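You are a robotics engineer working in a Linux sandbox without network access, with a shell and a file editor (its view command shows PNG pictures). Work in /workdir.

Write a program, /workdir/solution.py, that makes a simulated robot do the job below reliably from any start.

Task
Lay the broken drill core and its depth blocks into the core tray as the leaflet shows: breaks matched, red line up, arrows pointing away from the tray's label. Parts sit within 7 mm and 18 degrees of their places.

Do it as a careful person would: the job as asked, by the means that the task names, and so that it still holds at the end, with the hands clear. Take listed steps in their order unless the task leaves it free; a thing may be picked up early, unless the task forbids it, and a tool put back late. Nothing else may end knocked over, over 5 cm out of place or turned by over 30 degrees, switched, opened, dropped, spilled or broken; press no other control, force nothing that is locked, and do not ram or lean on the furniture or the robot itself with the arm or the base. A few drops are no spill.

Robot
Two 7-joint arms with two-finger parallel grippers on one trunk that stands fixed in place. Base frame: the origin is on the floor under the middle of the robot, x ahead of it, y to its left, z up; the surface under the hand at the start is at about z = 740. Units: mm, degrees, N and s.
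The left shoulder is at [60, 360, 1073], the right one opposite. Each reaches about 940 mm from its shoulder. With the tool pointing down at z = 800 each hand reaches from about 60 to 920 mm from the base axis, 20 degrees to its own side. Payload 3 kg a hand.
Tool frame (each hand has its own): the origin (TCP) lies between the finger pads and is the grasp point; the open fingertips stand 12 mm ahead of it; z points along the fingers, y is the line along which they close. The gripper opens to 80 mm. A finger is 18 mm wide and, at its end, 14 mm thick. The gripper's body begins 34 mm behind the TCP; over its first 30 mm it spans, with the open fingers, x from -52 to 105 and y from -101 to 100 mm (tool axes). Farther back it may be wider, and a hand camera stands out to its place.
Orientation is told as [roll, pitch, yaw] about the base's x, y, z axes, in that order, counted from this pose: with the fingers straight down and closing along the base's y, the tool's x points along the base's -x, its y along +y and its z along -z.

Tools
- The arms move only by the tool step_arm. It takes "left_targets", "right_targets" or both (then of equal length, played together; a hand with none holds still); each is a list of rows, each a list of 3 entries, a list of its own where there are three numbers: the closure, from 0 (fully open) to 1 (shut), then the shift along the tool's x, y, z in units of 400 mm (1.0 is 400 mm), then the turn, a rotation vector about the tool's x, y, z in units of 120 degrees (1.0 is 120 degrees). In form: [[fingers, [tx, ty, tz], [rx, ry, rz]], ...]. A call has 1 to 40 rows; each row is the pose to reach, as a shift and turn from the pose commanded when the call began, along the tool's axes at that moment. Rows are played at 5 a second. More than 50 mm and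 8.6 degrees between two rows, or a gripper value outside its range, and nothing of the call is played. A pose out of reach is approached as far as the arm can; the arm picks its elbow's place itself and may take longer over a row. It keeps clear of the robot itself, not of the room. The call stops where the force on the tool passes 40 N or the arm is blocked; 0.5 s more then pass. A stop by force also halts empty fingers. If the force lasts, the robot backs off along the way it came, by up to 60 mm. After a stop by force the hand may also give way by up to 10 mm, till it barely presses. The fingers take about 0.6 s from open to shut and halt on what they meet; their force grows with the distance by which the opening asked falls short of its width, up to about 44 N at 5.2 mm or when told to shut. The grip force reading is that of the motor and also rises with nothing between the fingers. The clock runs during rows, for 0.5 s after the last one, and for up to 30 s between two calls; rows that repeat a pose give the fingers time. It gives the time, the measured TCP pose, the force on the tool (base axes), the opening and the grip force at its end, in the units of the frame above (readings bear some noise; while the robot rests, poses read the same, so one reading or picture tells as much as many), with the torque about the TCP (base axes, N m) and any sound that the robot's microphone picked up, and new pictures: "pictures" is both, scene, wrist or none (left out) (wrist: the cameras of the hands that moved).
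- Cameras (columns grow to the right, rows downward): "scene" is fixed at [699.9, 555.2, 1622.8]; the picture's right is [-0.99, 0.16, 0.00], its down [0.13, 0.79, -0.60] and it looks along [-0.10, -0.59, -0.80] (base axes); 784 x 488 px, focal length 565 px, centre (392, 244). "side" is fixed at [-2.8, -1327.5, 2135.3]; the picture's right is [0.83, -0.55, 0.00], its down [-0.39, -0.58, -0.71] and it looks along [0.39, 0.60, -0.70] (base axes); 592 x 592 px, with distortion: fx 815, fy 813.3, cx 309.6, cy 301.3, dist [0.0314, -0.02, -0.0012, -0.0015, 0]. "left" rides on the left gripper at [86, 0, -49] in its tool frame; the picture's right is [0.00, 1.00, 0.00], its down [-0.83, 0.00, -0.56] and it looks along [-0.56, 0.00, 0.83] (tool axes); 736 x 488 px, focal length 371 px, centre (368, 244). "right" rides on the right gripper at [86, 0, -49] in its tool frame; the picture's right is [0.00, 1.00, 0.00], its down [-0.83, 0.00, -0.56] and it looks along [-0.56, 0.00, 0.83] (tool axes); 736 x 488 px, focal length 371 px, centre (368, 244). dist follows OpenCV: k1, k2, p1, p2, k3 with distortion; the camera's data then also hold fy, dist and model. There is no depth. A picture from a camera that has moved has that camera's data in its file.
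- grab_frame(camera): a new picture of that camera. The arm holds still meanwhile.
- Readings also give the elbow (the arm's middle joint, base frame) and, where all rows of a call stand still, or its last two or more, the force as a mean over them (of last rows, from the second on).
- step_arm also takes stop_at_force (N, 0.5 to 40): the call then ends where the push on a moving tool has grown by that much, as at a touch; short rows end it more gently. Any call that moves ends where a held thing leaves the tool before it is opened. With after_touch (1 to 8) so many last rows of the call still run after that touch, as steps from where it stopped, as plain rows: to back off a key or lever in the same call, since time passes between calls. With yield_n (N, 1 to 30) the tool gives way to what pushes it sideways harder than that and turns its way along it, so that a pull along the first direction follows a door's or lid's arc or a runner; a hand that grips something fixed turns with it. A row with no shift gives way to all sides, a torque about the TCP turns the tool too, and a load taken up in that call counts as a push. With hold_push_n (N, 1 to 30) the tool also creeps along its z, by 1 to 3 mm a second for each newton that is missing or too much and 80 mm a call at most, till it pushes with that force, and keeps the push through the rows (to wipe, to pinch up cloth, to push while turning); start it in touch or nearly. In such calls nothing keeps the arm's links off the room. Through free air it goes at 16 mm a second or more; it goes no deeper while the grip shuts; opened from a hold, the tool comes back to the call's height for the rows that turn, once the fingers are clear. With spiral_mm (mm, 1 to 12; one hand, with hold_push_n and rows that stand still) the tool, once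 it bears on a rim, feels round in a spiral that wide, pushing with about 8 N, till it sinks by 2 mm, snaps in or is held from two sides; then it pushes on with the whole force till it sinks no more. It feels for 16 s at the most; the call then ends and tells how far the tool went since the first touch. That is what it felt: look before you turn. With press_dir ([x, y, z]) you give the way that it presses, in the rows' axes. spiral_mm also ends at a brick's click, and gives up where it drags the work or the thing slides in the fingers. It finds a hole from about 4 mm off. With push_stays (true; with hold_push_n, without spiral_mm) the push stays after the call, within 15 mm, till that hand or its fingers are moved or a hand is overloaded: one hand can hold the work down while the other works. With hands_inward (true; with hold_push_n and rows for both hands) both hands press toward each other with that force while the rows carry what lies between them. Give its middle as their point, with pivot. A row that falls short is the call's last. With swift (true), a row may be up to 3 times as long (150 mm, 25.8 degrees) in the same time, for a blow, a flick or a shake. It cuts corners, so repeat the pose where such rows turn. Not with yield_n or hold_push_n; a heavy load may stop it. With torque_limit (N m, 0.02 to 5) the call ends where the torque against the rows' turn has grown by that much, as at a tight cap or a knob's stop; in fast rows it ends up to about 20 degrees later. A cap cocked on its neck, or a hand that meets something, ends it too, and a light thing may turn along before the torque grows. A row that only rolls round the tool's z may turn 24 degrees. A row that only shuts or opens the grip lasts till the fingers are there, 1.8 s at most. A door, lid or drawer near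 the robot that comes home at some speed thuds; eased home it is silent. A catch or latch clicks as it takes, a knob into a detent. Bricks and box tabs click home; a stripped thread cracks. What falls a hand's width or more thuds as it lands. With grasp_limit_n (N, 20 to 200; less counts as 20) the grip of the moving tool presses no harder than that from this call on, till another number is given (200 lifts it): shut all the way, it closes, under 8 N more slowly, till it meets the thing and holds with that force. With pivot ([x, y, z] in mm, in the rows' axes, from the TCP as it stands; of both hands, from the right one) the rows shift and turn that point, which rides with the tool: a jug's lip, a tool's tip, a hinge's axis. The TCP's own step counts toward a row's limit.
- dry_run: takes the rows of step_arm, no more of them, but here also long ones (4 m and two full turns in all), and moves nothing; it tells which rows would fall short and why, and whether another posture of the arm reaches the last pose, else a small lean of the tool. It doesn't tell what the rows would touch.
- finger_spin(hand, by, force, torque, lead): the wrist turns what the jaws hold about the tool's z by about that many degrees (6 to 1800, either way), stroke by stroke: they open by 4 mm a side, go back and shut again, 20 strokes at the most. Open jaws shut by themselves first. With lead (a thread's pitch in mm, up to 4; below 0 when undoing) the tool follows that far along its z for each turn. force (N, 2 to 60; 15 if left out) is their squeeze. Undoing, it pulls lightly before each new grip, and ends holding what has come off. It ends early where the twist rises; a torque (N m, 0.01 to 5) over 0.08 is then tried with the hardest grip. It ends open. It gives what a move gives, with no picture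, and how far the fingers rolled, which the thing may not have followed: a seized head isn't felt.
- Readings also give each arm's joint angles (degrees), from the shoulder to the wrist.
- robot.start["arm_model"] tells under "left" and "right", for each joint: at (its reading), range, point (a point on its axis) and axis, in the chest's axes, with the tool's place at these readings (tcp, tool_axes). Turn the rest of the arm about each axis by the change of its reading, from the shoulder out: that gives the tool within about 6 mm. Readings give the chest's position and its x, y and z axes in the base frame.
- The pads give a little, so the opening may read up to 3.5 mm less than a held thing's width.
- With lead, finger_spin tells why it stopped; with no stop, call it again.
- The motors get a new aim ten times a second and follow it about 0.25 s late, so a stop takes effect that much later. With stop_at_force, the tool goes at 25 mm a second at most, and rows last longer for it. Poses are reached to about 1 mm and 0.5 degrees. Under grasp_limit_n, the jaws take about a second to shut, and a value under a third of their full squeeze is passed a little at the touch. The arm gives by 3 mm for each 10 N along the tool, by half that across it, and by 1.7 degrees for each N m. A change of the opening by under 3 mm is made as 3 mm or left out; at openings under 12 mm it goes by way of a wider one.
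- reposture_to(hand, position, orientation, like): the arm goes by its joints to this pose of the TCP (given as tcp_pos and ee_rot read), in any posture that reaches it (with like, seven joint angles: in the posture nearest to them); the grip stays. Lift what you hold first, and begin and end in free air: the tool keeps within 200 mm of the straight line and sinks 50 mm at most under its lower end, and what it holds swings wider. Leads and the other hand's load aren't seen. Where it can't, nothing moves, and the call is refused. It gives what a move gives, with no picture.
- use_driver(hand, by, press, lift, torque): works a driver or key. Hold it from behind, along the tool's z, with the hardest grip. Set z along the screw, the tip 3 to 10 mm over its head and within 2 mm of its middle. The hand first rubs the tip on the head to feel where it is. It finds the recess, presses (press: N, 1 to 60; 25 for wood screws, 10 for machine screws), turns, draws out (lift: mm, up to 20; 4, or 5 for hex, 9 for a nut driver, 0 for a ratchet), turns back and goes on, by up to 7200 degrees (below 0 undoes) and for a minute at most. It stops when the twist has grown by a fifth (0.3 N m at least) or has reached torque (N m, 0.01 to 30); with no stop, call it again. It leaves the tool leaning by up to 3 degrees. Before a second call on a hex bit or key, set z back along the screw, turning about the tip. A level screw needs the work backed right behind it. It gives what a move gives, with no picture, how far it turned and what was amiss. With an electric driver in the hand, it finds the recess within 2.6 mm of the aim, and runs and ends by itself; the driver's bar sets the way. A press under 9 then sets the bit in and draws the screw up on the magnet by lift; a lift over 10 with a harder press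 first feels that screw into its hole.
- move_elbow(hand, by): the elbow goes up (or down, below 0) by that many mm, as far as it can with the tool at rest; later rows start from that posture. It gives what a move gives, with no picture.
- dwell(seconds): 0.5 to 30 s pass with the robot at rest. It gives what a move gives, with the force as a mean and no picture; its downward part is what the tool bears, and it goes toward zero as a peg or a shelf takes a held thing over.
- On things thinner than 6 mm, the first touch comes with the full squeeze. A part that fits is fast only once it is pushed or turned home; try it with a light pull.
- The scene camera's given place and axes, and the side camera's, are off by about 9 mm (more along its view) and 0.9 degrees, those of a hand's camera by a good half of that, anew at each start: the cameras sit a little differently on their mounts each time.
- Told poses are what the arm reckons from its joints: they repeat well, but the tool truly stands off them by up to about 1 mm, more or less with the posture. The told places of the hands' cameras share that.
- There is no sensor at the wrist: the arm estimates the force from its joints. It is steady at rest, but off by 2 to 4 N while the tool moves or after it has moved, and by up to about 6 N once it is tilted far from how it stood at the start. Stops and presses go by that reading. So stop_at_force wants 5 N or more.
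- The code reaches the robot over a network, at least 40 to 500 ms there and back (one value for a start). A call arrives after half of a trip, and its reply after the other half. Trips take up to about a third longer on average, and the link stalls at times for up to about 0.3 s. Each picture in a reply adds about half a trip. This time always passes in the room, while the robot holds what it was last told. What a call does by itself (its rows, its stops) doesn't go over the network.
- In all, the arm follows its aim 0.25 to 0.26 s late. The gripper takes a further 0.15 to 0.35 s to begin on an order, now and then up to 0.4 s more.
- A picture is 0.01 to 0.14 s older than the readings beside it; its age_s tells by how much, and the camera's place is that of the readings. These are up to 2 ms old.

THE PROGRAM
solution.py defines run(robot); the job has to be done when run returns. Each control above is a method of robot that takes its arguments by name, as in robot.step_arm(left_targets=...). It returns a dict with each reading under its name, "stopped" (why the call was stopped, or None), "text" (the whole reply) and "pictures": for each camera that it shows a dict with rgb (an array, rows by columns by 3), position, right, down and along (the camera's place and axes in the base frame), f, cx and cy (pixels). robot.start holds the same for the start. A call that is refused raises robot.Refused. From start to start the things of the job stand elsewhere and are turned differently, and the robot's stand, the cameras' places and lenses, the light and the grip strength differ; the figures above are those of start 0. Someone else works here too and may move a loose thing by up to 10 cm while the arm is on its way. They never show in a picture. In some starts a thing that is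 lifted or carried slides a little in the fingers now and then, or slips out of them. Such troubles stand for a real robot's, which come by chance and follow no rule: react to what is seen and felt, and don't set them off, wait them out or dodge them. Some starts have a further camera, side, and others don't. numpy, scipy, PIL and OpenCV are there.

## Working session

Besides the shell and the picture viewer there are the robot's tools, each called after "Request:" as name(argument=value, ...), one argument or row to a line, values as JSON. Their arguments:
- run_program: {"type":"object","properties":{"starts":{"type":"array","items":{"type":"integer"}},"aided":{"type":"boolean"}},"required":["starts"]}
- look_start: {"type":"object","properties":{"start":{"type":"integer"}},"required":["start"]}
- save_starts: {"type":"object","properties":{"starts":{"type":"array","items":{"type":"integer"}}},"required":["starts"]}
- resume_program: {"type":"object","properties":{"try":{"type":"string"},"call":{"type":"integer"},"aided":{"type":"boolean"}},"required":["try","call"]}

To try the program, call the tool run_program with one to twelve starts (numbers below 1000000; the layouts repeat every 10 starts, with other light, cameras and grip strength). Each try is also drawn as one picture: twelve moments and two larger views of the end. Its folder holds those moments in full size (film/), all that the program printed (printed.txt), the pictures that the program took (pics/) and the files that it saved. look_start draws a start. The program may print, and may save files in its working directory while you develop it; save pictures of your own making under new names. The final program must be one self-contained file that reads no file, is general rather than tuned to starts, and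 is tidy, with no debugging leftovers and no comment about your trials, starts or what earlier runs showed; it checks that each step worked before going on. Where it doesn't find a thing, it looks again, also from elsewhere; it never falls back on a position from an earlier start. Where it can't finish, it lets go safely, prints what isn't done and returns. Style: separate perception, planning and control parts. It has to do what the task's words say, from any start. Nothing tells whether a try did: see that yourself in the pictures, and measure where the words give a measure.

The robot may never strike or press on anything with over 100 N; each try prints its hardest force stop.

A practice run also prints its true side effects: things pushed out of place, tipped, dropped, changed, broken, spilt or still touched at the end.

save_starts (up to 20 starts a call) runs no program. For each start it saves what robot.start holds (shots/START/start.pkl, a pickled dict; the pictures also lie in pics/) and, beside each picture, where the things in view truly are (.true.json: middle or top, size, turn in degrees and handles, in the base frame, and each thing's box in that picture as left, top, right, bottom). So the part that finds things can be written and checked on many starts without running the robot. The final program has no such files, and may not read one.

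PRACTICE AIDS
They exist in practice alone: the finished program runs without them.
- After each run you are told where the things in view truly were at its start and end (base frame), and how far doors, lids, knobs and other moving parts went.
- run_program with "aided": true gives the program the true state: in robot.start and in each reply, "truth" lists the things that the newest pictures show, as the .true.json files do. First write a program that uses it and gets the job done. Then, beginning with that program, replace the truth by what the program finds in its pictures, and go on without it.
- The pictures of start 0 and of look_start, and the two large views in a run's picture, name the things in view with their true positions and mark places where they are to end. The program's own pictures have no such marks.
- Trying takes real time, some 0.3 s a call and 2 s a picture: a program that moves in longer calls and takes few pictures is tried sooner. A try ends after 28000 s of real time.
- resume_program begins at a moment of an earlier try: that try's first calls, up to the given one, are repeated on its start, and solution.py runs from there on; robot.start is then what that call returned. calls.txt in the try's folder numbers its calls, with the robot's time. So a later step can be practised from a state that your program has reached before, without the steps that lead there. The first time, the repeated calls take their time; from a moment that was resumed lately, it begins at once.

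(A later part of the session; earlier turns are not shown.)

```bash
cd /workdir && cat src/e_plan.py
```

```text
# ======================================================================================
# Planning
# ======================================================================================

HOVER, LOW_HOVER, SPARE_OPENING, SKEW_OPENING, STROKE, SURE_REACH = 55.0, 31.0, 8.0, 52.0, 34.0, 900.0

# forearms point from the wrist up the forearm's axis, whose heel lies beside the elbow; aside points from the tool's
# axis to the wrist; twists tell how far the last joint is turned from the middle of its range.
Postures = namedtuple("Postures", "wrists elbows forearms aside twists")

# Poses of the tool in a part's frame. kind is the function that lists them.
Grasps = namedtuple("Grasps", "kind tools openings costs")

# One hold of a part, which is let go at end, raised by lift; or one stroke that takes it toward end.
Move = namedtuple("Move", "cost part side kind grasp opening end lift", defaults=[None] * 7)
NO_MOVE = Move(np.inf)

# One stroke with a held core: the way that its lowest point goes from a spot, while it slopes down toward a heading.
Raking = namedtuple("Raking", "way spot heading slope")


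def first_move(moves):
    return next((move for move in moves if move.side), NO_MOVE)


def side_near(thing):
    return min(SIDES, key=lambda side: norm(thing.pose[:3, 3] - SHOULDERS[side]))


def postures_of(side, tools):
    """How the arm stands, with its elbow raised, at these tool poses."""
    axes, shoulder = tools[:, :3, 2], SHOULDERS[side]
    behind, heels = tools[:, :3, 3] - WRIST_BEHIND * axes, shoulder
    for _ in range(3):
        aside = unit(heels - behind - axes * dot(heels - behind, axes)[:, None])
        wrists = behind + WRIST_ASIDE * aside
        span, outward = norm(wrists - shoulder)[:, None], unit(wrists - shoulder)
        along = (span ** 2 + UPPER_ARM ** 2 - FOREARM ** 2) / (2 * span)
        rise, up = np.sqrt(np.maximum(UPPER_ARM ** 2 - along ** 2, 0)), unit(Z - outward * outward[:, 2:])
        elbows = shoulder + along * outward + rise * up
        heels = elbows + FOREARM_ASIDE * unit(rise * outward + (span - along) * up)
    twists = wrapped(bearing(aside, tools[:, :3, 0], tools[:, :3, 1]) + 45 * SIDES[side])
    return Postures(wrists, elbows, unit(heels - wrists), aside, twists)


def posture_costs(side, tools):
    """How awkward these tool poses are for the arm; infinite where it can't take them or its wrist might flip."""
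    wrists, _, forearms, aside, twists = postures_of(side, tools)
    axes, outward = tools[:, :3, 2], wrists - SHOULDERS[side]
    slack, twist = UPPER_ARM + FOREARM - norm(outward), np.abs(twists)
    bend, tilt = bearing(forearms, -axes, aside), tilt_of(tools @ FINGERS_DOWN)
    unflipped = dot(np.cross(axes, aside), unit(np.cross(Z, outward))) > -0.3
    strains = np.maximum([tilt / 25, np.maximum((25 - slack) / 12, 0) ** 1.5, (twist - 130) / 14, (18 - bend) / 12], 0)
    off_trunk = (slack < 470) & (tools[:, 0, 3] > np.interp(tools[:, 2, 3], (900, 1000), (400, 280)))
    in_range = (slack > 6) & (twist < 156) & (bend > 3) & (bend < 145) & (tilt < 56)
    return np.where(unflipped & off_trunk & in_range, np.square(strains).sum(axis=0), np.inf)


def split(side, tool):
    """A tool pose as position, lean and yaw, with the yaw counted within the range of the arm's last joint."""
    lean = unit(np.cross(tool[:3, 2], Z)) * tilt_of(tool @ FINGERS_DOWN)
    yaw = angles_of(moved(tool, turn=-lean) @ FINGERS_DOWN)[0]
    outward = tool[:3, 3] - SHOULDERS[side]
    twist = postures_of(side, tool[None]).twists[0]
    rough_yaw = np.degrees(np.arctan2(outward[1], outward[0])) - 45 * SIDES[side] + twist
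    return np.r_[tool[:3, 3], lean[:2], rough_yaw + wrapped(yaw - rough_yaw)]


def path_through(side, tools, stride=30.0):
    """Tool poses in short steps from the first of the given ones through the others."""
    path = [tools[0]]
    for start, end in itertools.pairwise(split(side, tool) for tool in tools):
        count = int(np.ceil(max(norm((end - start)[:3]) / stride, norm((end - start)[3:]) / 7.0)))
        path += [moved(tool_pose(step[:3], step[5]), turn=np.r_[step[3:5], 0])
                 for step in np.linspace(start, end, count + 1)[1:]]


def above(tools, height):
    """Tool poses drawn upward in the plane of the pads, so that open fingers slip past what is between them."""
    closing = tools[..., :3, 1]
    return moved(tools, height * unit(Z - closing * closing[..., 2:]))


def pad_depth(pitch):
    """How far a pad reaches below the TCP when the tool is pitched."""
    return PAD_AHEAD * np.cos(np.radians(pitch)) + PAD_HALF_WIDTH * abs(np.sin(np.radians(pitch)))


def some_of(grasps, chosen):
    return Grasps(grasps.kind, *(values[chosen] for values in grasps[1:]))


def grasps_from(kind, shape, holds):
    """Each hold is a frame on the part, how far the pads reach past it, the tool's pitch, the opening and a cost."""
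    tools = np.array([frame @ pose((0, 0, pad_depth(pitch) - bite), 0, pitch) for frame, bite, pitch, _, _ in holds])
    tools = (tools[:, None] @ [FINGERS_DOWN, pose(yaw=180) @ FINGERS_DOWN]).reshape(-1, 4, 4)
    behind = dot(tools[:, :3, 2], tools[:, :3, 3]) - (tools[:, :3, 2] @ shape.corners.T).min(axis=1)
    return some_of(Grasps(kind, tools, *np.repeat([hold[3:] for hold in holds], 2, axis=0).T), behind < PALM_BEHIND - 1)


@functools.cache
def square_grasps(part):
    """The tool's poses in a part's frame in which the pads lie flat on the part."""
    if isinstance(shape := part.shape, Core):
        return grasps_from(square_grasps, shape, [
            (pose((x, 0, 0), roll=roll), bite, pitch, 2 * Core.RADIUS + SPARE_OPENING, cost + (x / 11) ** 2)
            for x in (0, -12, 12, -24, 24) if abs(x) < shape.length / 2 - 12
            for roll in np.arange(-180, 180, 4.5) for pitch in range(-50, 51, 10)
            for bite, cost in ((9.0, 0.0), (4.8, 0.4), (2.6, 1.5 + abs(pitch) / 10))])
    return grasps_from(square_grasps, shape, [
        (pose(z * Z, yaw, quarter), bite, pitch, 2 * half_width + SPARE_OPENING, cost + z / 4)
        for yaw, half_width in ((0, shape.high[1]), (90, shape.high[0]))
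        for quarter, z in ((0, 0), (180, 0), (90, 0), (-90, 0), (90, 9), (-90, 9)) for pitch in range(-50, 51, 5)
        for bite, cost in ((6.0, 0.0), (0.0, 0.4), (-8.5, 1.5)) if quarter == 0 or bite >= 0])


@functools.cache
def end_grasps(part):
    """The square grasps by which a core, held at its very end, sticks far out ahead of the hand."""
    return grasps_from(end_grasps, part.shape, [
        (pose(sign * (part.shape.length / 2 - inset) * X, roll=roll), 9.0, sign * pitch, 2 * Core.RADIUS + SPARE_OPENING, 20 / inset)
        for sign in (1, -1) for inset in (5, 12, 20) for roll in np.arange(-180, 180, 4.5) for pitch in (30, 40, 50)])


def contact_lengths(core, level, tools):
    """For each tool pose, how long a stretch of a core both pads close on. Its slanted ends don't count."""
    (x_low, _, z_low), (x_high, _, z_high), _ = FINGER_BOXES[0]
    start, end = core.prisms[0].ends + np.abs(core.prisms[0].slopes) * (Core.RADIUS, -Core.RADIUS)
    flanks = apply(level, grid(np.arange(start, end), (Core.RADIUS, -Core.RADIUS), [0]).reshape(-1, 3))
    x, _, z = apply(inverse(tools), flanks).T
    return ((x_low < x) & (x < x_high) & (z_low < z) & (z < z_high)).reshape(-1, 2, len(tools)).sum(axis=0).min(axis=0)


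def skew_grasps(part):
    """Grasps aslant across a part as it lies, or by a core's ends. They serve to bring it out of an awkward spot."""
    shape, (_, slope, roll) = part.shape, angles_of(part.pose)
    if isinstance(shape, Core):
        level = pose(roll=-roll)
        ways = [(90, 0, 9.0, 0), (90, 0, 1.0, 1), (0, 0, -2.0, 8)]
        ways += [(skew, x, bite, abs(skew) / 18 + abs(x) / 10)
                 for skew in (22, -22, 33, -33) for x in range(-24, 25, 8) for bite in (6.0, 11.0)]
    else:
        level = pose(pitch=slope, roll=roll).T
        ways = [(skew, 0, bite, 12 * (1 - np.abs(level @ pose(yaw=skew))[:, 1].max()) - bite / 4)
                for skew in range(0, 180, 15) for bite in (6.0, 1.0, -4.0)]
    _, tools, _, costs = grasps_from(skew_grasps, shape, [
        (level @ pose(yaw=skew, roll=lean) @ pose(x * X), bite, pitch, WIDE_OPEN, cost + abs(lean) / 10)
        for skew, x, bite, cost in ways for lean in range(-12, 13, 4) for pitch in range(-50, 51, 5)])
    if isinstance(shape, Core):
        aslant = np.abs(tools[:, 0, 1] * norm(tools[:, 1:3, 1])) > 0.28
        contacts = contact_lengths(shape, level, tools[aslant])
        costs[aslant] += np.where(contacts >= 12, 40 / contacts.clip(1), np.inf)
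    gaps = np.concatenate([shape.distance(apply(some, HAND.fingers(WIDE_OPEN)), 20).min(axis=1)
                           for some in np.array_split(tools, 40)])
    openings = np.clip(WIDE_OPEN - 2 * (gaps - 6), SKEW_OPENING, WIDE_OPEN)
    return some_of(Grasps(skew_grasps, tools, openings, costs), gaps > 2.5)


def touches(part):
    """The tool's poses in which one fingertip of the open hand lies on top of a part, where it won't tip it up."""
    tools, costs, spread = [], [], max(int(part.shape.high[0] - 26) // 5, 0)
    for yaw, lean, pitch in itertools.product(range(0, 360, 15), (18, 12, -12, -18), range(-40, 41, 10)):
        tool = pose(yaw=yaw, roll=lean) @ tool_pose((0, 0, 0), 0, pitch)
        for finger in np.split(apply(tool, HAND_CORNERS.fingers(WIDE_OPEN)), 2):
            tip = finger[finger[:, 2] < finger[:, 2].min() + 0.1].mean(axis=0)
            for x in 5 * np.arange(-spread, spread + 1):
                tools.append(moved(tool, x * X - tip))
                costs.append((x / 10) ** 2)
    corners = apply(part.pose, part.shape.corners)
    highest = corners[:, 2].max()
    top = pose((*corners[corners[:, 2] > highest - 3, :2].mean(axis=0), highest), angles_of(part.pose)[0])
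    return Grasps(touches, inverse(part.pose) @ top @ tools, np.full(len(tools), WIDE_OPEN), np.array(costs))


def stroked(part, way):
    """A part's pose once a fingertip on its top has gone some way. It slides along, but a core rolls sideways."""
    right = np.cross(part.pose[:3, 0], Z)
    rolled = way @ right / 2 * part.can_roll
    return moved(part.pose @ pose(roll=np.degrees(rolled / Core.RADIUS)), way - rolled * right)


def rake_starts(raking, core, frame):
    """The (pose, cost) pairs in which a core, rolled as it is in some frame, can start a raking."""
    starts = []
    for turn, (yaw, pitch) in itertools.product((0, 20, -20), ((0, raking.slope), (180, -raking.slope))):
        start = pose(raking.spot, bearing(raking.heading, X, Y) + turn + yaw, pitch, angles_of(frame)[2])
        starts.append((moved(start, raking.spot - min(apply(start, core.corners), key=Z.dot)), abs(turn) / 10))
    return starts


def squared(move):
    """A move as it is once the jaws have turned a core that lay aslant between them."""
    up, closing = move.part.pose[2, :3], move.grasp[:3, 1]
    turn = moved(pose(), turn=up * np.degrees(np.arctan(closing[0] / (closing @ np.cross(up, X)))))
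    return move._replace(grasp=turn @ move.grasp, end=move.end @ turn.T, opening=2 * Core.RADIUS + SPARE_OPENING)


def short_of(rest, start, shape):
    """The pose in which a part is let go for a rest. One hold can't make a quarter turn, so it tips the last bit."""
    axis = np.cross(rest[2, :3], start[2, :3])
    end = rest @ moved(pose(), turn=-15 * axis * (norm(axis) > 0.95))
    return moved(end, (apply(rest, shape.corners)[:, 2].min() - apply(end, shape.corners)[:, 2].min()) * Z)


class Planner:
    """Chooses moves and paths that keep the hand clear of all that the scene holds."""
    REGRASP, CLUTTER_RADIUS = 12.0, 10.0

    def __init__(self, scene):
        self.scene = scene
        self.mishaps = {side: [] for side in SIDES}

    def room(self, points, without=None, limit=16.0):
        """For each row of points, their least distance from the table and from all that is on it."""
        columns = np.ascontiguousarray(np.moveaxis(points, -1, 0))
        lows, highs = columns.min(axis=2).T - limit, columns.max(axis=2).T + limit
        room = np.minimum(lows[:, 2] - self.scene.height, 0) + limit
        for thing in self.scene.solids(without):
            corners = apply(thing.pose, thing.shape.corners)
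            near = ((lows < corners.max(axis=0)) & (highs > corners.min(axis=0))).all(axis=1)
            if near.any():
                room[near] = np.minimum(room[near], thing.distance(points[near], limit).min(axis=1))
        near = self.scene.clutter.query((lows + highs) / 2, distance_upper_bound=400)[0] < norm(highs - lows) / 2
        distances = self.scene.clutter.query(points[near], distance_upper_bound=limit + self.CLUTTER_RADIUS)[0]
        room[near] = np.minimum(room[near], distances.min(axis=1) - self.CLUTTER_RADIUS)
        return room

    def finger_room(self, tools, openings, without=None, hand=HAND):
        return self.room(apply(tools, hand.fingers(openings)), without)

    def arm_room(self, side, tools, without=None, hand=HAND):
        """The room around the hand's body, the wrist and the forearm."""
        wrists, _, forearms, aside, _ = postures_of(side, tools)
        across = np.cross(tools[:, :3, 2], aside)
        balls = [tools[:, :3, 3] - behind * tools[:, :3, 2] for behind in (140, 190, 240)]
        balls += [wrists + 50 * sign * across + back * forearms for sign in (-1, 0, 1) for back in (0, 70, 140)]
        return np.minimum(self.room(apply(tools, hand.body), without), self.room(np.stack(balls, 1), without, 71) - 55)

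    def reach_costs(self, side, tools):
        """The cost of gripping or letting go at these tool poses, were there room all round."""
        costs = np.full(len(tools), np.inf)
        upright = (tools[:, 2, 2] < -0.55) & (np.abs(tools[:, 2, 1]) < 0.4)
        costs[upright] = posture_costs(side, tools[upright])
        return costs + sum(5 * alike(tools, mishap, 15, 12) for mishap in self.mishaps[side])

    def room_costs(self, side, part, tools, openings, most_lift, hand=HAND):
        """The cost of tight room at these tool poses, and how far each has to be raised to clear the fingers."""
        lifts, costs = np.zeros(len(tools)), np.full(len(tools), np.inf)
        fingers = self.finger_room(tools, openings, part, hand)
        if (wide := openings >= SKEW_OPENING).any():
            fingers[wide] = np.minimum(fingers[wide], self.finger_room(tools[wide], 0.6 * openings[wide], part, hand))
        while (tight := (fingers < 0.8) & (lifts + 1.0 - fingers <= most_lift)).any():
            lifts[tight] += 1.0 - fingers[tight]
            fingers[tight] = self.finger_room(moved(tools[tight], lifts[tight, None] * Z), openings[tight], part, hand)
        clear = fingers >= 0.8
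        if clear.any():
            tools = moved(tools[clear], lifts[clear, None] * Z)
            approach = np.concatenate([tools, above(tools, HOVER / 2), above(tools, HOVER), moved(tools, HOVER * Z)])
            body = self.arm_room(side, approach, part, hand).reshape(4, -1).min(axis=0)
< truncated lines 263-276 >
...), side in itertools.product(ends, sides):
            kind, tools, openings, floor = some_of(options[side], options[side].costs + extra < best.cost)
            picks, puts = start @ tools, end @ tools
            floor = floor + extra + self.reach_costs(side, puts)
            costs, lifts, checks = floor.copy(), np.zeros(len(floor)), np.zeros(len(floor), int)
            while costs.min(initial=np.inf) < best.cost:
                first = costs.argmin()
                if checks[first] == 2:
                    best = Move(costs[first], part, side, kind, tools[first], openings[first], end, lifts[first])
                    break
                hand, count = ((HAND_CORNERS, 100), (HAND, 6))[checks[first]]
                due = np.flatnonzero((checks == checks[first]) & (costs < best.cost))
                due = due[np.argsort(costs[due])[:count]]
                checks[due] += 1
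                costs[due] = floor[due] + self.room_costs(side, part, picks[due], openings[due], 0, hand)[0]
                due = due[costs[due] < best.cost]
                more, lifts[due] = self.room_costs(side, part, puts[due], openings[due], most_lift, hand)
                costs[due] += more
        return best if best.side else NO_MOVE

    def goals(self, part, rolls=(0, -4.5, 4.5)):
        """The poses in which a part may be let go at its place; a core rights itself from a slight roll."""
        return [(place @ pose(roll=roll), (roll / 2.5) ** 2) for place in self.scene.places(part)
                for roll in (rolls if isinstance(part.shape, Core) else [0])]

    def free_spots(self, part):
        """Places on the bare table with much room around them, near the robot's middle."""
        points = GROUND + self.scene.height * Z
        bare = self.scene.bare.copy()
        for thing in self.scene.solids():
            bare[thing.distance(points + 10 * Z, 8) < 6] = thing is part and not self.scene.floor_under(part.pose)
        space = ndimage.distance_transform_edt(ndimage.binary_closing(bare)) * CELL
        farthest = np.max([norm((points - shoulder)[..., :2]) for shoulder in SHOULDERS.values()], axis=0)
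        worth = (space > 30) * (np.minimum(space, 70) - np.maximum(farthest - 760, 0) / 8)
        return [points[cell] for cell in itertools.islice(peaks_of(worth, 0, 50), 8)]

    def rests(self, part, attitudes, in_tray=True):
        """Free poses, each with a cost, in which a part can be set down to be taken anew; the cheapest first."""
        rests = [(pose(spot, yaw) @ rest, 2 + 0.3 * rank + 1.5 * abs(np.sin(np.radians(yaw))) + tilt_of(rest) / 2)
                 for rank, spot in enumerate(self.free_spots(part)) for rest in attitudes for yaw in range(0, 360, 45)]
        if in_tray and any(tilt_of(rest) < 1 for rest in attitudes):
            rests += [(self.scene.tray.pose @ pose((x, y, part.place[2, 3]), yaw), 0.0)
                      for x in range(-90, 91, 45) for y in (-TRAY_PITCH, 0) if y < part.place[1, 3] for yaw in (0, 180)]
        skins = apply(np.reshape([rest for rest, _ in rests], (-1, 4, 4)), part.shape.skin)
        free = self.room(skins + 2 * Z, part) > 0.5
        for other in self.scene.known_parts(part):
            free &= other.distance(skins, 20).min(axis=1) > 18
        return sorted(itertools.compress(rests, free), key=lambda pair: pair[1])

    def move_on(self, part):
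        """The move that takes a part to its place, or else to a rest from which that is easier."""
        goals = self.goals(part)
        best, found = self.best_move(part, part.pose, goals), 0
        if best.cost < self.REGRASP + 4:
            return best
        attitudes = [rest for rest in part.shape.rests_near(part.pose) if tilt_of(rest) < tilt_of(part.pose) + 9]
        for rest, extra in self.rests(part, attitudes):
            bound = best.cost - self.REGRASP
            if bound <= extra or found == 5:
                break
            move = self.best_move(part, part.pose, [(short_of(rest, part.pose, part.shape), extra)], bound)
            if move.side:
                own, *others = part.shape.rests_near(rest)
                righter = [(short_of(rest @ inverse(own) @ other, rest, part.shape), self.REGRASP + tilt_of(other) / 3)
                           for other in others if tilt_of(other) < tilt_of(rest) - 9]
                onward = self.best_move(part, rest, goals + righter, bound - move.cost)
                if onward.side:
                    best, found = move._replace(cost=move.cost + onward.cost + self.REGRASP), found + 1
        return best

    def move_aside(self, part):
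        """A move that takes a part, much as it lies, to a free spot of the table."""
        def to_table(grasps, attitude):
            if not self.can_take(part, part.pose, grasps):
                return NO_MOVE
            rests = [(rest, extra) for rest, extra in self.rests(part, [attitude], False)
                     if norm((rest - part.pose)[:2, 3]) > 150]
            return self.best_move(part, part.pose, rests, grasps=grasps)

        attitude = part.shape.rests_near(part.pose)[0]
        if (move := to_table(square_grasps(part), attitude)).side:
            return move
        if isinstance(part.shape, Block):
            attitude = pose((0, 0, 0), 0, *angles_of(part.pose)[1:])
            attitude[2, 3] = -apply(attitude, part.shape.corners)[:, 2].min()
        return to_table(skew_grasps(part), attitude)

    def stroke_on(self, part, suits):
        """A stroke that rolls or drags a part over the table toward the nearest pose that suits."""
        best, scene = NO_MOVE, self.scene
        if scene.floor_under(part.pose):
            return best
        margin, grasps = min(scene.gap_to_edge(part.pose) - 12, 90), touches(part)
        for way in apply(pose(yaw=angles_of(part.pose)[0]), STROKE * np.array([Y, -Y, X, -X])):
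            for count in range(1, 7):
                end = stroked(part, count * way)
                if scene.gap_to_edge(end) < margin or self.room(apply(end[None], part.shape.skin) + 4 * Z, part) < 2:
                    break
                if suits(end):
                    shift = (way + (stroked(part, way) - part.pose)[:3, 3]) / 2
                    ends = [(moved(part.pose, shift - 3 * Z), count * STROKE / 2)]
                    move = self.best_move(part, part.pose, ends, best.cost, grasps)
                    best = move if move.side else best
                    break
        return best

    def can_take(self, part, frame, grasps=None, bound=30.0):
        return bool(self.best_move(part, frame, [(frame, 0.0)], bound, grasps).side)

    def next_move(self, part):
        """The next move toward laying a part. It may be that of another part, which is in the way."""
        def within(others, frame, distance):
            gaps = {other: other.distance(apply(frame, part.shape.skin), 100).min() for other in others}
            return sorted((other for other in gaps if gaps[other] < distance), key=gaps.get)

        def moves():
            yield from map(self.move_aside, within(loose, place, 15))
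            if within(loose, place, -3):
                return
            if tilt_of(part.pose) > 45:
                yield self.stroke_on(part, lambda end: tilt_of(end) < 30 and self.can_take(part, end, bound=3.0))
            if self.can_take(part, part.pose):
                yield self.move_on(part)
                if self.scene.gap_to_things(part, apply(part.pose, part.shape.skin), 30) == 30:
                    yield from map(self.move_aside, within(later, place, 30))
                    return
            yield self.move_aside(part)
            yield from map(self.move_aside, within(loose, part.pose, 60))
            yield self.stroke_on(part, lambda end: self.can_take(part, end))
            yield from map(self.move_aside, within(later, part.pose, 30))

        place, known = self.scene.places(part)[0], self.scene.known_parts()
        loose = [other for other in known if other is not part and self.scene.misfit(other)[0] > 12]
        later = known[known.index(part) + 1:]
        return first_move(moves())

    def rakings(self, part):
        """How a held core can bring a far one nearer, the straighter way first: by rolling it, or by its far rim."""
        top = part.pose[:3, 3] + Core.RADIUS * Z
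        outward = unit((top - SHOULDERS[side_near(part)]) * (1, 1, 0))
        along = part.pose[:3, 0] * (part.pose[:3, 0] @ outward)
        across, back = STROKE * unit(along - outward), -STROKE * unit(along)
        rim = max(apply(part.pose, part.shape.corners), key=(Z + 0.3 * unit(along)).dot)
        rakings = [Raking(across, top - along * (part.shape.length / 2 - 13) - across / 4, outward, 14),
                   Raking(back, rim - back / 4 - 2 * Z, along, 17)]
        return [raking for raking in sorted(rakings, key=lambda raking: raking.way @ outward)
                if raking.way @ outward < -STROKE / 10
                and self.room(apply(stroked(part, 1.5 * raking.way)[None], part.shape.skin) + 4 * Z, part) > 2]

    def rake_move(self, part):
        """For a core beyond reach, the move that holds another out to it as a rake, or sets that down ready for it."""
        def hold_out(raking, rake, frame):
            starts = rake_starts(raking, rake.shape, frame)
            return self.best_move(rake, frame, starts, np.inf, end_grasps(rake), [side_near(part)])

        def moves():
            for raking in self.rakings(part):
                yield from (hold_out(raking, rake, rake.pose) for rake in rakes)
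                for rake in rakes:
                    rests = self.rests(rake, rake.shape.rests_near(rake.pose)[:1], False)[:12]
                    yield self.best_move(rake, rake.pose, [pair for pair in rests if hold_out(raking, rake, pair[0]).side])

        if not part.can_roll or norm(part.pose[:3, 3] - SHOULDERS[side_near(part)]) < SURE_REACH:
            return NO_MOVE
        rakes = sorted((other for other in self.scene.known_parts(part) if other.can_roll),
                       key=lambda other: 20 * (self.scene.misfit(other)[0] < 12) - other.shape.length)
        return first_move(moves())

    def next_raking(self, move, part):
        """The way of the held rake's next stroke, and the tool's pose at its start; None for both if there is none."""
        for raking in self.rakings(part):
            if (ready := self.release(move, rake_starts(raking, move.part.shape, move.end))).cost < 60:
                return raking.way, ready.end @ move.grasp
        return None, None

    def refined(self, move):
        """Much the same move, fitted to the pose that its part is now known to have."""
        grasps = move.kind(move.part)
        ends = self.goals(move.part) if self.scene.misfit(move.part, move.end)[0] < 1 else [(move.end, 0.0)]
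        return self.best_move(move.part, move.part.pose, ends, move.cost + 8,
                              some_of(grasps, alike(grasps.tools, move.grasp, 15, 20)), [move.side])

    def release(self, move, ends):
        """The move, its part already held, led to the best of some (pose, extra cost) pairs."""
        if not ends:
            return NO_MOVE
        tools = np.array([end for end, _ in ends]) @ move.grasp
        costs, lifts = self.room_costs(move.side, move.part, tools, np.full(len(ends), move.opening), 8)
        costs += self.reach_costs(move.side, tools).clip(max=60) + [extra for _, extra in ends]
        best = costs.argmin()
        return move._replace(cost=costs[best], end=ends[best][0], lift=lifts[best]) if costs[best] < np.inf else NO_MOVE

    def hover_at(self, frame):
        """How high a part is held above a pose that it leaves or is bound for."""
        return HOVER if self.scene.floor_under(frame) else LOW_HOVER

    def entry(self, part, end):
        """The shift along the tray at which a part comes down clear of its neighbours."""
        shifts = np.arange(-10, 24, 0.5)[:, None] * self.scene.tray.pose[:3, 0]
        slices = np.concatenate([part.shape.corners * (share, 1, 1) for share in np.linspace(0, 1, 15)])
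        room = self.room(apply(end, slices) + 8 * Z + shifts[:, None], part, 5.5)
        return shifts[np.argmax(room - 0.02 * norm(shifts))]

    def view_of(self, point, distance):
        """The arm and the tool pose that best show a point from above; None for both where there is none."""
        aim = CAMERA_PLACE + distance * CAMERA_AIM
        yaws, pitches = grid((0, -35, 35), (15, 0, -15, -30)).reshape(-1, 2).T
        tools = np.array([tool_pose(point, yaw, pitch) @ pose(-aim) for yaw, pitch in zip(yaws, pitches)])
        best = np.inf, None, None
        for side in SIDES:
            clear = np.minimum(self.arm_room(side, tools), self.finger_room(tools, WIDE_OPEN)) > 15
            costs = posture_costs(side, tools) + np.abs(yaws) / 50 - pitches / 12 - SIDES[side] * point[1] / 200
            if clear.any() and costs[clear].min() < best[0]:
                best = costs[clear].min(), side, tools[clear][costs[clear].argmin()]
        return best[1:]

    def route(self, side, start, goal, opening, load=None):
        """A clear path between two tool poses, or None.

        load is a held part's points in the tool's frame. It is kept low near the table's edge, or away from it.
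        """
        def via(tool, pull):
            level = tool[2, 3] if load is None else max(start[2, 3], goal[2, 3])
            inward = unit((SHOULDERS[side] - tool[:3, 3]) * [1, 1, 0])
            return moved(tool, (level + rise - tool[2, 3]) * Z + pull * inward)

        def exposure(tool):
            return max(1 - self.scene.gap_to_edge(tool) / 130, 0) * (tool[2, 3] - self.scene.height) / 25

        best, least = None, np.inf
        stride, pulls = (30, (0, 60, 160, 260)) if load is None else (20, (0, 60, -90, 160, 260))
        ways = itertools.product((0, 25, 45, 80, 150), pulls, pulls, (0, 1))
        for cost, rise, first, last, upright in sorted((np.abs(way) @ (2, 1, 1, 90) / 30, *way) for way in ways):
            if cost < least:
                vias = [via(start, first), via(goal, last)]
                if upright:
                    midway = (split(side, vias[0]) + split(side, vias[1])) / 2
                    vias.insert(1, tool_pose(midway[:3], midway[5]))
                path = path_through(side, [start, *vias, goal], stride)
                cost += 30 * np.isinf(posture_costs(side, path[1:-1])).sum()
                cost += 0 if load is None else sum(map(exposure, path))
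            if cost < least:
                rooms = [self.arm_room(side, path, hand=ROUGH_HAND), self.finger_room(path, opening, hand=ROUGH_HAND)]
                room = np.min(rooms if load is None else rooms + [self.room(apply(path, load))], axis=0)
                cost += np.sum(((14 - room[1:-1]).clip(0) / 4) ** 4)
                if cost < least and room.min() > min(1.5, room[0] - 1):
                    best, least = path, cost
        return best
```

```bash
cd /workdir && sed -n 258,280p src/e_plan.py; cat src/f_control.py
```

```text
        clear = fingers >= 0.8
        if clear.any():
            tools = moved(tools[clear], lifts[clear, None] * Z)
            approach = np.concatenate([tools, above(tools, HOVER / 2), above(tools, HOVER), moved(tools, HOVER * Z)])
            body = self.arm_room(side, approach, part, hand).reshape(4, -1).min(axis=0)
            costs[clear] = np.where(body > 2, 5 * np.exp(-body / 3) + (lifts[clear] / 2.5) ** 2, np.inf)
        return costs, lifts

    def best_move(self, part, start, ends, bound=np.inf, grasps=None, sides=SIDES):
        """The best way to take a part in a single hold from a pose to any of some (pose, extra cost) pairs.

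        The cheapest grasps are checked first with the hand's corners, and then with its whole skin.
        """
        grasps, best = grasps or square_grasps(part), Move(bound)
        options, most_lift = {}, 0 if grasps.kind is touches else 6
        for side in sides:
            costs = grasps.costs + self.reach_costs(side, start @ grasps.tools)
            options[side] = some_of(grasps._replace(costs=costs), costs < bound)
        for (end, extra), side in itertools.product(ends, sides):
            kind, tools, openings, floor = some_of(options[side], options[side].costs + extra < best.cost)
            picks, puts = start @ tools, end @ tools
            floor = floor + extra + self.reach_costs(side, puts)
            costs, lifts, checks = floor.copy(), np.zeros(len(floor)), np.zeros(len(floor), int)


# ======================================================================================
# Control
# ======================================================================================

class Stuck(Exception):
    """The job can't go on."""


class Arm:
    """One arm with its gripper and its camera."""
    ROWS_A_CALL = 22

    def __init__(self, robot, side):
        self.robot, self.side, self.camera = robot, side, Camera()
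        self.home = tool_pose(np.multiply(HOME_PLACE, (1, SIDES[side], 1)))
        self.home_joints = np.multiply(HOME_JOINTS, np.resize([SIDES[side], 1.0], 7))
        self.opening = WIDE_OPEN
        self.read(robot.start)

    def read(self, reply):
        roll, pitch, yaw = reply[f"{self.side}_ee_rot"]
        self.pose = pose(reply[f"{self.side}_tcp_pos"], yaw, pitch, roll) @ FINGERS_DOWN
        self.gap, self.elbow = reply[f"{self.side}_finger_gap"], reply[f"{self.side}_elbow"]
        self.joints = reply[f"{self.side}_joint angles"]

    @property
    def flipped(self):
        return abs(self.joints[4]) > 130

    @property
    def holding(self):
        return self.opening == 0 and self.gap > 10

    def play(self, tools, **options):
        """Plays tool poses as the rows of one call, and tells whether it ran to its end."""
        rows = [[float(1 - self.opening / WIDE_OPEN), (step[:3, 3] / 400).tolist(), (turn_of(step) / 120).tolist()]
                for step in inverse(self.pose) @ [*tools, tools[-1]]]
        reply = self.robot.step_arm(**{f"{self.side}_targets": rows}, **options)
        self.read(reply)
        return not reply["stopped"]

    def follow(self, path, **options):
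        """Moves along a path of tool poses, and tells whether the tool came to rest at the last one."""
        for tools in np.array_split(path, np.ceil(len(path) / self.ROWS_A_CALL)):
            leeway = 3 + norm((tools[-1] - self.pose)[:3, 3]) / 100
            if not (self.play(tools, **options) and alike(self.pose, tools[-1], 1.3, 0.8)):
                self.play([self.pose] * 3)
            if not alike(self.pose, tools[-1], leeway, leeway / 2):
                return False
        return True

    def raise_elbow(self):
        """Brings a sagging elbow back up to where the planner takes it to be."""
        sag = postures_of(self.side, self.pose[None]).elbows[0, 2] - self.elbow[2]
        if sag > 20:
            with contextlib.suppress(self.robot.Refused):
                self.read(self.robot.move_elbow(hand=self.side, by=float(sag)))

    def reposture(self, tool, joints):
        """Goes by the joints to a pose in free air, which undoes whatever twist they have taken on."""
        with contextlib.suppress(self.robot.Refused):
            self.read(self.robot.reposture_to(hand=self.side, position=tool[:3, 3].tolist(), like=joints.tolist(),
                                              orientation=angles_of(tool @ FINGERS_DOWN)[::-1].tolist()))

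    def unflip(self):
        """Turns a flipped wrist back. The arm first swings up about its shoulder, as it can in any posture."""
        shoulder = pose(SHOULDERS[self.side])
        tool = inverse(shoulder) @ self.pose
        turn = unit(np.cross(tool[:3, 3], Z)) * np.degrees((30 - tool[2, 3]) / norm(tool[:3, 3]))
        if self.follow(np.array([moved(shoulder, turn=share * turn) @ tool for share in np.linspace(0, 1, 13)])):
            for joints in np.linspace(self.joints, self.home_joints, 7)[1:]:
                self.reposture(tool_at(self.robot.start["arm_model"][self.side], joints), joints)

    def move(self, *tools):
        return self.follow(path_through(self.side, [self.pose, *tools]))

    def feel(self, *tools, force=10.0):
        """Like move, but slowly, and only until the tool meets something."""
        return self.follow(path_through(self.side, [self.pose, *tools], 4.5), stop_at_force=force)

    def grip(self, opening):
        self.opening = opening
        self.follow(np.array([self.pose] * 2))

    def look(self):
        reply = self.robot.grab_frame(camera=self.side)
        boxes = apply(self.pose, HAND_CORNERS.fingers(self.gap)).reshape(2, -1, 8, 3)
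        covers = [np.concatenate(pair) for finger in boxes for pair in itertools.pairwise(finger)]
        return Picture(reply["pictures"][self.side], self.camera, covers)


class Job:
    """Lays the parts in the leaflet's order."""
    TRIES, SETBACKS, FAILED_WAYS = 24, 3, 16
    GOOD_FIT, PASSABLE_FIT = (4.0, 6.0), (5.5, 12.0)
    NUDGES = (0.0, -1.3, 1.3)

    def __init__(self, robot):
        self.arms = {side: Arm(robot, side) for side in SIDES}
        self.scene = Scene()
        self.planner = Planner(self.scene)
        self.tray_disturbed, self.failed_ways = False, 0

    def run(self):
        if not any(self.survey(shift) for shift in (0 * X, -40 * X + 60 * Y, -60 * Y - 60 * Z)):
            print("The tray could not be found.")
            return
        for part in self.scene.parts:
            self.search(part)
        for _ in range(3):
            turns = []
            while due := [part for part in self.undone() if turns.count(part) < 2]:
                turns.append(due[0])
                self.lay(due[0])
                if self.tray_disturbed:
                    self.inspect()
            self.inspect()
            if not self.undone():
                distance, angle = np.max([self.scene.misfit(part) for part in self.scene.parts], axis=0)
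                print(f"Done: all parts are seen within {distance:.1f} mm and {angle:.1f} degrees of their places.")
                return

    def undone(self):
        return [part for part in self.scene.parts if not self.sits(part, self.PASSABLE_FIT)]

    def sits(self, part, limits):
        return np.less(self.scene.misfit(part), limits).all()

    def survey(self, shift):
        """Looks the table over from high up and from close by, and maps all that is on it."""
        scene, cameras = self.scene, [Camera() for _ in SIDES]
        for arm, camera in zip(self.arms.values(), cameras):
            arm.camera = camera
        self.arms["right"].move(self.arms["right"].home)
        high = self.tour({side: [tool_pose(shift + (440, y + step, 1230), 0, -14) for y in ys for step in (35, 8, -35)]
                          for side, ys in (("left", [300]), ("right", [-150, -560]))})
        for camera in cameras:
            camera.table_colour = usual_table_colour([view for view in high if view.camera is camera], scene.height)
        if not scene.find_tray(high):
            return False
        low = self.tour({side: self.close_views(side) for side in SIDES})
        if not scene.calibrate(low, cameras):
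            return False
        for picture in high + low:
            picture.locate()
            scene.note_bare_table(picture)
        scene.find_outline()
        scene.leaflet = find_leaflet(high[::3] + low, scene.tray.pose)
        scene.find_racks(high[::3] + low)
        scene.find_parts(high[::3] + low)
        scene.find_clutter(zip(high[::3], high[1::3], high[2::3]), high + low)
        return True

    def tour(self, views):
        """Pictures from poses high enough to need no planning, one arm after the other."""
        pictures = []
        for side, tools in views.items():
            arm = self.arms[side]
            for tool in tools:
                arm.move(tool)
                pictures.append(arm.look())
            if arm.move(arm.home):
                arm.reposture(arm.home, arm.home_joints)
        return pictures

    def close_views(self, side):
        """Poses that show an end of the tray from several sides, and then the table beside it."""
        views = [(-85, 130, 160, 85, 0), (-55, 130, 160, 0, -15), (-105, 130, 160, 0, 12), (-85, 150, 160, -85, 0),
                 (0, 320, 220, 0, -6), (-170, 250, 260, 0, 5), (-170, 440, 260, 0, 5)]
        return [tool_pose(self.scene.tray.pose[:3, 3] + (x, y * SIDES[side], z), yaw * SIDES[side], pitch)
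                for x, y, z, yaw, pitch in views]

    def travel(self, arm, goal, load=None):
        """Brings a hand to a pose by a clear path, with the other arm out of the way."""
        return all(self.park(other) for other in self.arms.values() if other is not arm) and self.go(arm, goal, load)

    def go(self, arm, goal, load=None):
        path = self.planner.route(arm.side, arm.pose, goal, max(arm.opening, arm.gap), load)
        if arrived := path is not None and arm.follow(path):
            arm.raise_elbow()
        elif arm.flipped:
            arm.unflip()
        self.failed_ways = 0 if arrived else self.failed_ways + 1
        if self.failed_ways == self.FAILED_WAYS:
            raise Stuck(f"the {arm.side} arm doesn't get where it is sent")
        return arrived

    def park(self, arm):
        if not alike(arm.pose, arm.home, 30, 10) and self.go(arm, arm.home):
            arm.reposture(arm.home, arm.home_joints)
        return alike(arm.pose, arm.home, 150, 180)

    def look_at(self, point, distance):
        """A picture of a point, or None where no hand gets there."""
        side, tool = self.planner.view_of(point, distance)
        return self.arms[side].look() if side and self.travel(self.arms[side], tool) else None

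    def search(self, part):
        """Looks for a part: closely wherever there is a clue, and then all over the table.

        It may have shoved others aside and lie in their room, so those are measured anew where it doesn't show.
        """
        scene = self.scene
        spots = [scene.tray.pose[:3, 3] + (x, y, 0) for x, y in
                 ((-130, -440), (-130, -150), (-130, 150), (-130, 440), (0, 0), (110, -350), (110, 380))]
        spots.sort(key=lambda spot: min((norm(spot - clue[:3, 3]) for clue in part.clues), default=0))
        followed = 0
        while part.pose is None and spots:
            if followed < min(len(part.clues), 5):
                spot, distance = np.r_[part.clues[followed][:2, 3], scene.height + 20], 210
                followed += 1
            else:
                spot, distance = spots.pop(0), 330
            if picture := self.look_at(spot, distance):
                scene.review(picture)
                if part.pose is None and (neighbours := scene.parts_shown(picture, spot, distance / 2)):
                    scene.review(picture, neighbours)
        return part.pose is not None

    def lay(self, part):
        """Moves a part until it is seen to sit at its place, or no way is left."""
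        setbacks = 0
        for _ in range(self.TRIES):
            if setbacks == self.SETBACKS or not self.search(part) or self.sits(part, self.GOOD_FIT):
                return
            move = first_move(plan(part) for plan in (self.planner.next_move, self.planner.rake_move))
            if not (move.side and self.make(move, part)):
                setbacks += 1
                self.inspect()
                if part.pose is not None and (picture := self.look_at(part.pose[:3, 3], 210)):
                    self.scene.review(picture, [part])

    def make(self, move, part):
        """Makes a move for a part's sake, unless a close look speaks against it. Tells whether its way was free."""
        if (move := self.approach(move)).side and not self.sits(part, self.GOOD_FIT):
            if move.kind is touches:
                self.stroke(move)
            elif move.kind is end_grasps:
                return self.rake_in(move, part)
            elif (move := self.pick(move)).side:
                return self.put(move) or move.part.pose is None
        return True

    def approach(self, move):
        """Takes a close look at a part from above its grasp, and gives the move as it should then be made."""
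        arm, part, expected = self.arms[move.side], move.part, move.part.pose
        arm.opening = move.opening
        if arrived := self.travel(arm, above(expected @ move.grasp, HOVER)):
            self.scene.review(arm.look(), [part])
        else:
            self.park(arm)
        if not arrived or part.pose is None:
            self.planner.mishaps[arm.side].append(expected @ move.grasp)
        elif alike(part.pose, expected, 12, 15):
            return self.planner.refined(move)
        return NO_MOVE

    def stroke(self, move):
        """Rolls or drags a part a little way under a fingertip, and looks how it has come to lie."""
        arm, part = self.arms[move.side], move.part
        way = STROKE * unit((move.end - part.pose)[:3, 3] * (1, 1, 0))
        end = stroked(part, way)
        tool = moved(part.pose @ move.grasp, ((end - part.pose)[:3, 3] - way) / 2)
        arm.feel(above(tool, HOVER - 10), moved(tool, 6 * Z), moved(tool, -4 * Z))
        if alike(arm.pose, tool, 6, 3):
            arm.feel(moved(arm.pose, -3 * Z), moved(arm.pose, way - 3 * Z), force=25.0)
            part.pose = end
        else:
            self.planner.mishaps[arm.side].append(tool)
        arm.move(above(arm.pose, 15), above(arm.pose, HOVER))
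        self.scene.review(arm.look(), [part])

    def rake_in(self, move, part):
        """Takes a core up as a rake, brings a part nearer with it and puts it back. Tells whether the part came."""
        rest, before = move.part.pose, part.pose
        if before is None or not self.pick(move).side:
            return False
        self.rake_with(move, part)
        if self.still_held(self.arms[move.side], move.part):
            self.put(move._replace(end=rest))
        return part.pose is None or not alike(part.pose, before, 8, 180)

    def rake_with(self, move, part):
        """Makes a few strokes with the held rake. It tilts in the fingers, so each goes deeper."""
        arm, rake, tool = self.arms[move.side], move.part.shape, move.end @ move.grasp
        load, strokes = apply(inverse(move.grasp), rake.skin), 0
        while self.travel(arm, tool @ pose(-2 * HOVER * Z), load):
            picture = arm.look()
            picture.cover(apply(arm.pose @ inverse(move.grasp), 1.1 * rake.corners))
            self.scene.review(picture, [part])
            if strokes == 4 or not arm.holding or part.pose is None or self.planner.next_move(part).side:
                return
            way, start = self.planner.next_raking(move, part)
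            if way is None or not self.travel(arm, moved(start, HOVER * Z), load):
                return
            start = moved(start, -(3 + 4 * strokes) * Z)
            arm.feel(start, moved(start, way - 4 * Z), force=20.0)
            tool, part.pose, strokes = arm.pose, stroked(part, way), strokes + 1

    def pick(self, move):
        """Grips and lifts a part, and gives the move to go on with if the part is then in the hand."""
        arm, part, tool = self.arms[move.side], move.part, move.part.pose @ move.grasp
        arm.opening = move.opening
        if arm.feel(above(tool, HOVER - 10), tool):
            arm.grip(0)
            if not arm.holding or move.kind is not skew_grasps and abs(arm.gap + SPARE_OPENING - move.opening) > 4:
                arm.grip(move.opening)
        if not arm.holding:
            self.planner.mishaps[arm.side].append(tool)
            arm.move(above(arm.pose, HOVER + tool[2, 3] - arm.pose[2, 3]))
            return NO_MOVE
        if move.kind is skew_grasps and isinstance(part.shape, Core) and arm.gap < 2 * Core.RADIUS + 2:
            move = squared(move)
        arm.move(moved(arm.pose, 12 * Z), moved(arm.pose, self.planner.hover_at(part.pose) * Z))
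        return move if self.still_held(arm, part) else NO_MOVE

    def still_held(self, arm, part):
        """Whether a part is in the hand. If it has slipped out, it is to be looked for under the hand."""
        part.clues = [arm.pose] + (part.clues[:1] if part.held else [])
        part.pose, part.held = None, arm.holding
        if not part.held:
            print(f"The {part.name} slipped out of the hand.")
            arm.opening = WIDE_OPEN
            self.tray_disturbed |= self.scene.tray.distance(arm.pose[None, :3, 3], 200)[0] < 200
        return part.held

    def put(self, move):
        """Lets the held part go at the move's end, or else at some free spot. Tells whether it got to its end."""
        arm, part = self.arms[move.side], move.part
        to_place, diverted = self.scene.misfit(part, move.end)[0] < 1, False
        for attempt, nudge in enumerate(2 * self.NUDGES, start=1):
            hover = moved(move.end @ move.grasp, self.planner.hover_at(move.end) * Z)
            arrived = self.travel(arm, hover, apply(inverse(move.grasp), part.shape.skin))
            picture = arm.look()
            if not self.still_held(arm, part):
                return False
            if move.kind is not skew_grasps:
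                move = move._replace(grasp=self.scene.measure_grasp(picture, part, arm.pose, move.grasp))
            picture.cover(apply(arm.pose @ inverse(move.grasp), 1.1 * part.shape.corners))
            self.scene.measure_tray(picture)
            self.scene.review(picture)
            ends = self.planner.goals(part, np.arange(-6, 6.1, 1.5)) if to_place else [(move.end, 0.0)]
            ready = self.planner.release(move, [pair for pair in ends if alike(pair[0], move.end, 15, 30)])
            if arrived and ready.side and self.lower(arm, ready, nudge):
                self.let_go(arm, ready)
                return not diverted
            if not self.still_held(arm, part):
                return False
            self.planner.mishaps[arm.side].append(move.end @ move.grasp)
            if attempt >= len(self.NUDGES) or not ready.side:
                spare = self.planner.release(move, self.planner.rests(part, part.shape.rests_near(move.end), False))
                if spare.side:
                    move, to_place, diverted = spare, False, True
        self.touch_down(arm)
        self.let_go(arm, move)
        return False

    def lower(self, arm, move, nudge):
        """Brings the held part down clear of its neighbours, nudged along the tray, and then up against them."""
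        tool = moved(move.end @ move.grasp, max(move.lift, 0.5) * Z)
        entry = moved(tool, self.planner.entry(move.part, move.end) + nudge * self.scene.tray.pose[:3, 0] + 2 * Z)
        arm.feel(moved(entry, (self.planner.hover_at(move.end) - 10) * Z), entry, moved(tool, 2 * Z), tool)
        if alike(arm.pose, tool, 10 if move.kind is skew_grasps else 4, 3) or alike(arm.pose, entry, 3, 3):
            return True
        arm.move(moved(arm.pose, (HOVER + tool[2, 3] - arm.pose[2, 3]) * Z))
        return False

    def touch_down(self, arm):
        arm.feel(moved(arm.pose, (self.scene.height + PAD_AHEAD - arm.pose[2, 3]) * Z))

    def let_go(self, arm, move):
        """Opens the hand, draws it back and looks how the part has come to lie."""
        move.part.pose, move.part.held = moved(arm.pose @ inverse(move.grasp), -move.lift * Z), False
        arm.grip(move.opening)
        arm.move(above(arm.pose, 15), above(arm.pose, HOVER))
        self.scene.review(arm.look(), [move.part])

    def inspect(self):
        """Measures the parts in the tray anew; the last first, as each may have slid into the next one's room."""
        self.tray_disturbed = False
        for x in (95, -95):
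            if picture := self.look_at(apply(self.scene.tray.pose, (x, -10, 20)), 250):
                self.scene.measure_tray(picture)
                self.scene.review(picture, [part for part in reversed(self.scene.parts)
                                            if part.place[0, 3] * x > 0 and self.scene.misfit(part)[0] < 20])

    def finish(self):
        """Sets down whatever is still held, takes the hands clear and tells what isn't done."""
        for part in self.undone():
            print(f"Not done: the {part.name} is not at its place in the tray.")
        for arm in self.arms.values():
            if arm.holding:
                self.touch_down(arm)
                arm.grip(min(arm.gap + SPARE_OPENING, WIDE_OPEN))
                arm.move(above(arm.pose, HOVER))
            self.park(arm)


def run(robot):
    job = Job(robot)
    try:
        job.run()
    except (Stuck, robot.Refused) as reason:
        print(f"The job was broken off: {reason}")
    finally:
        job.finish()
```

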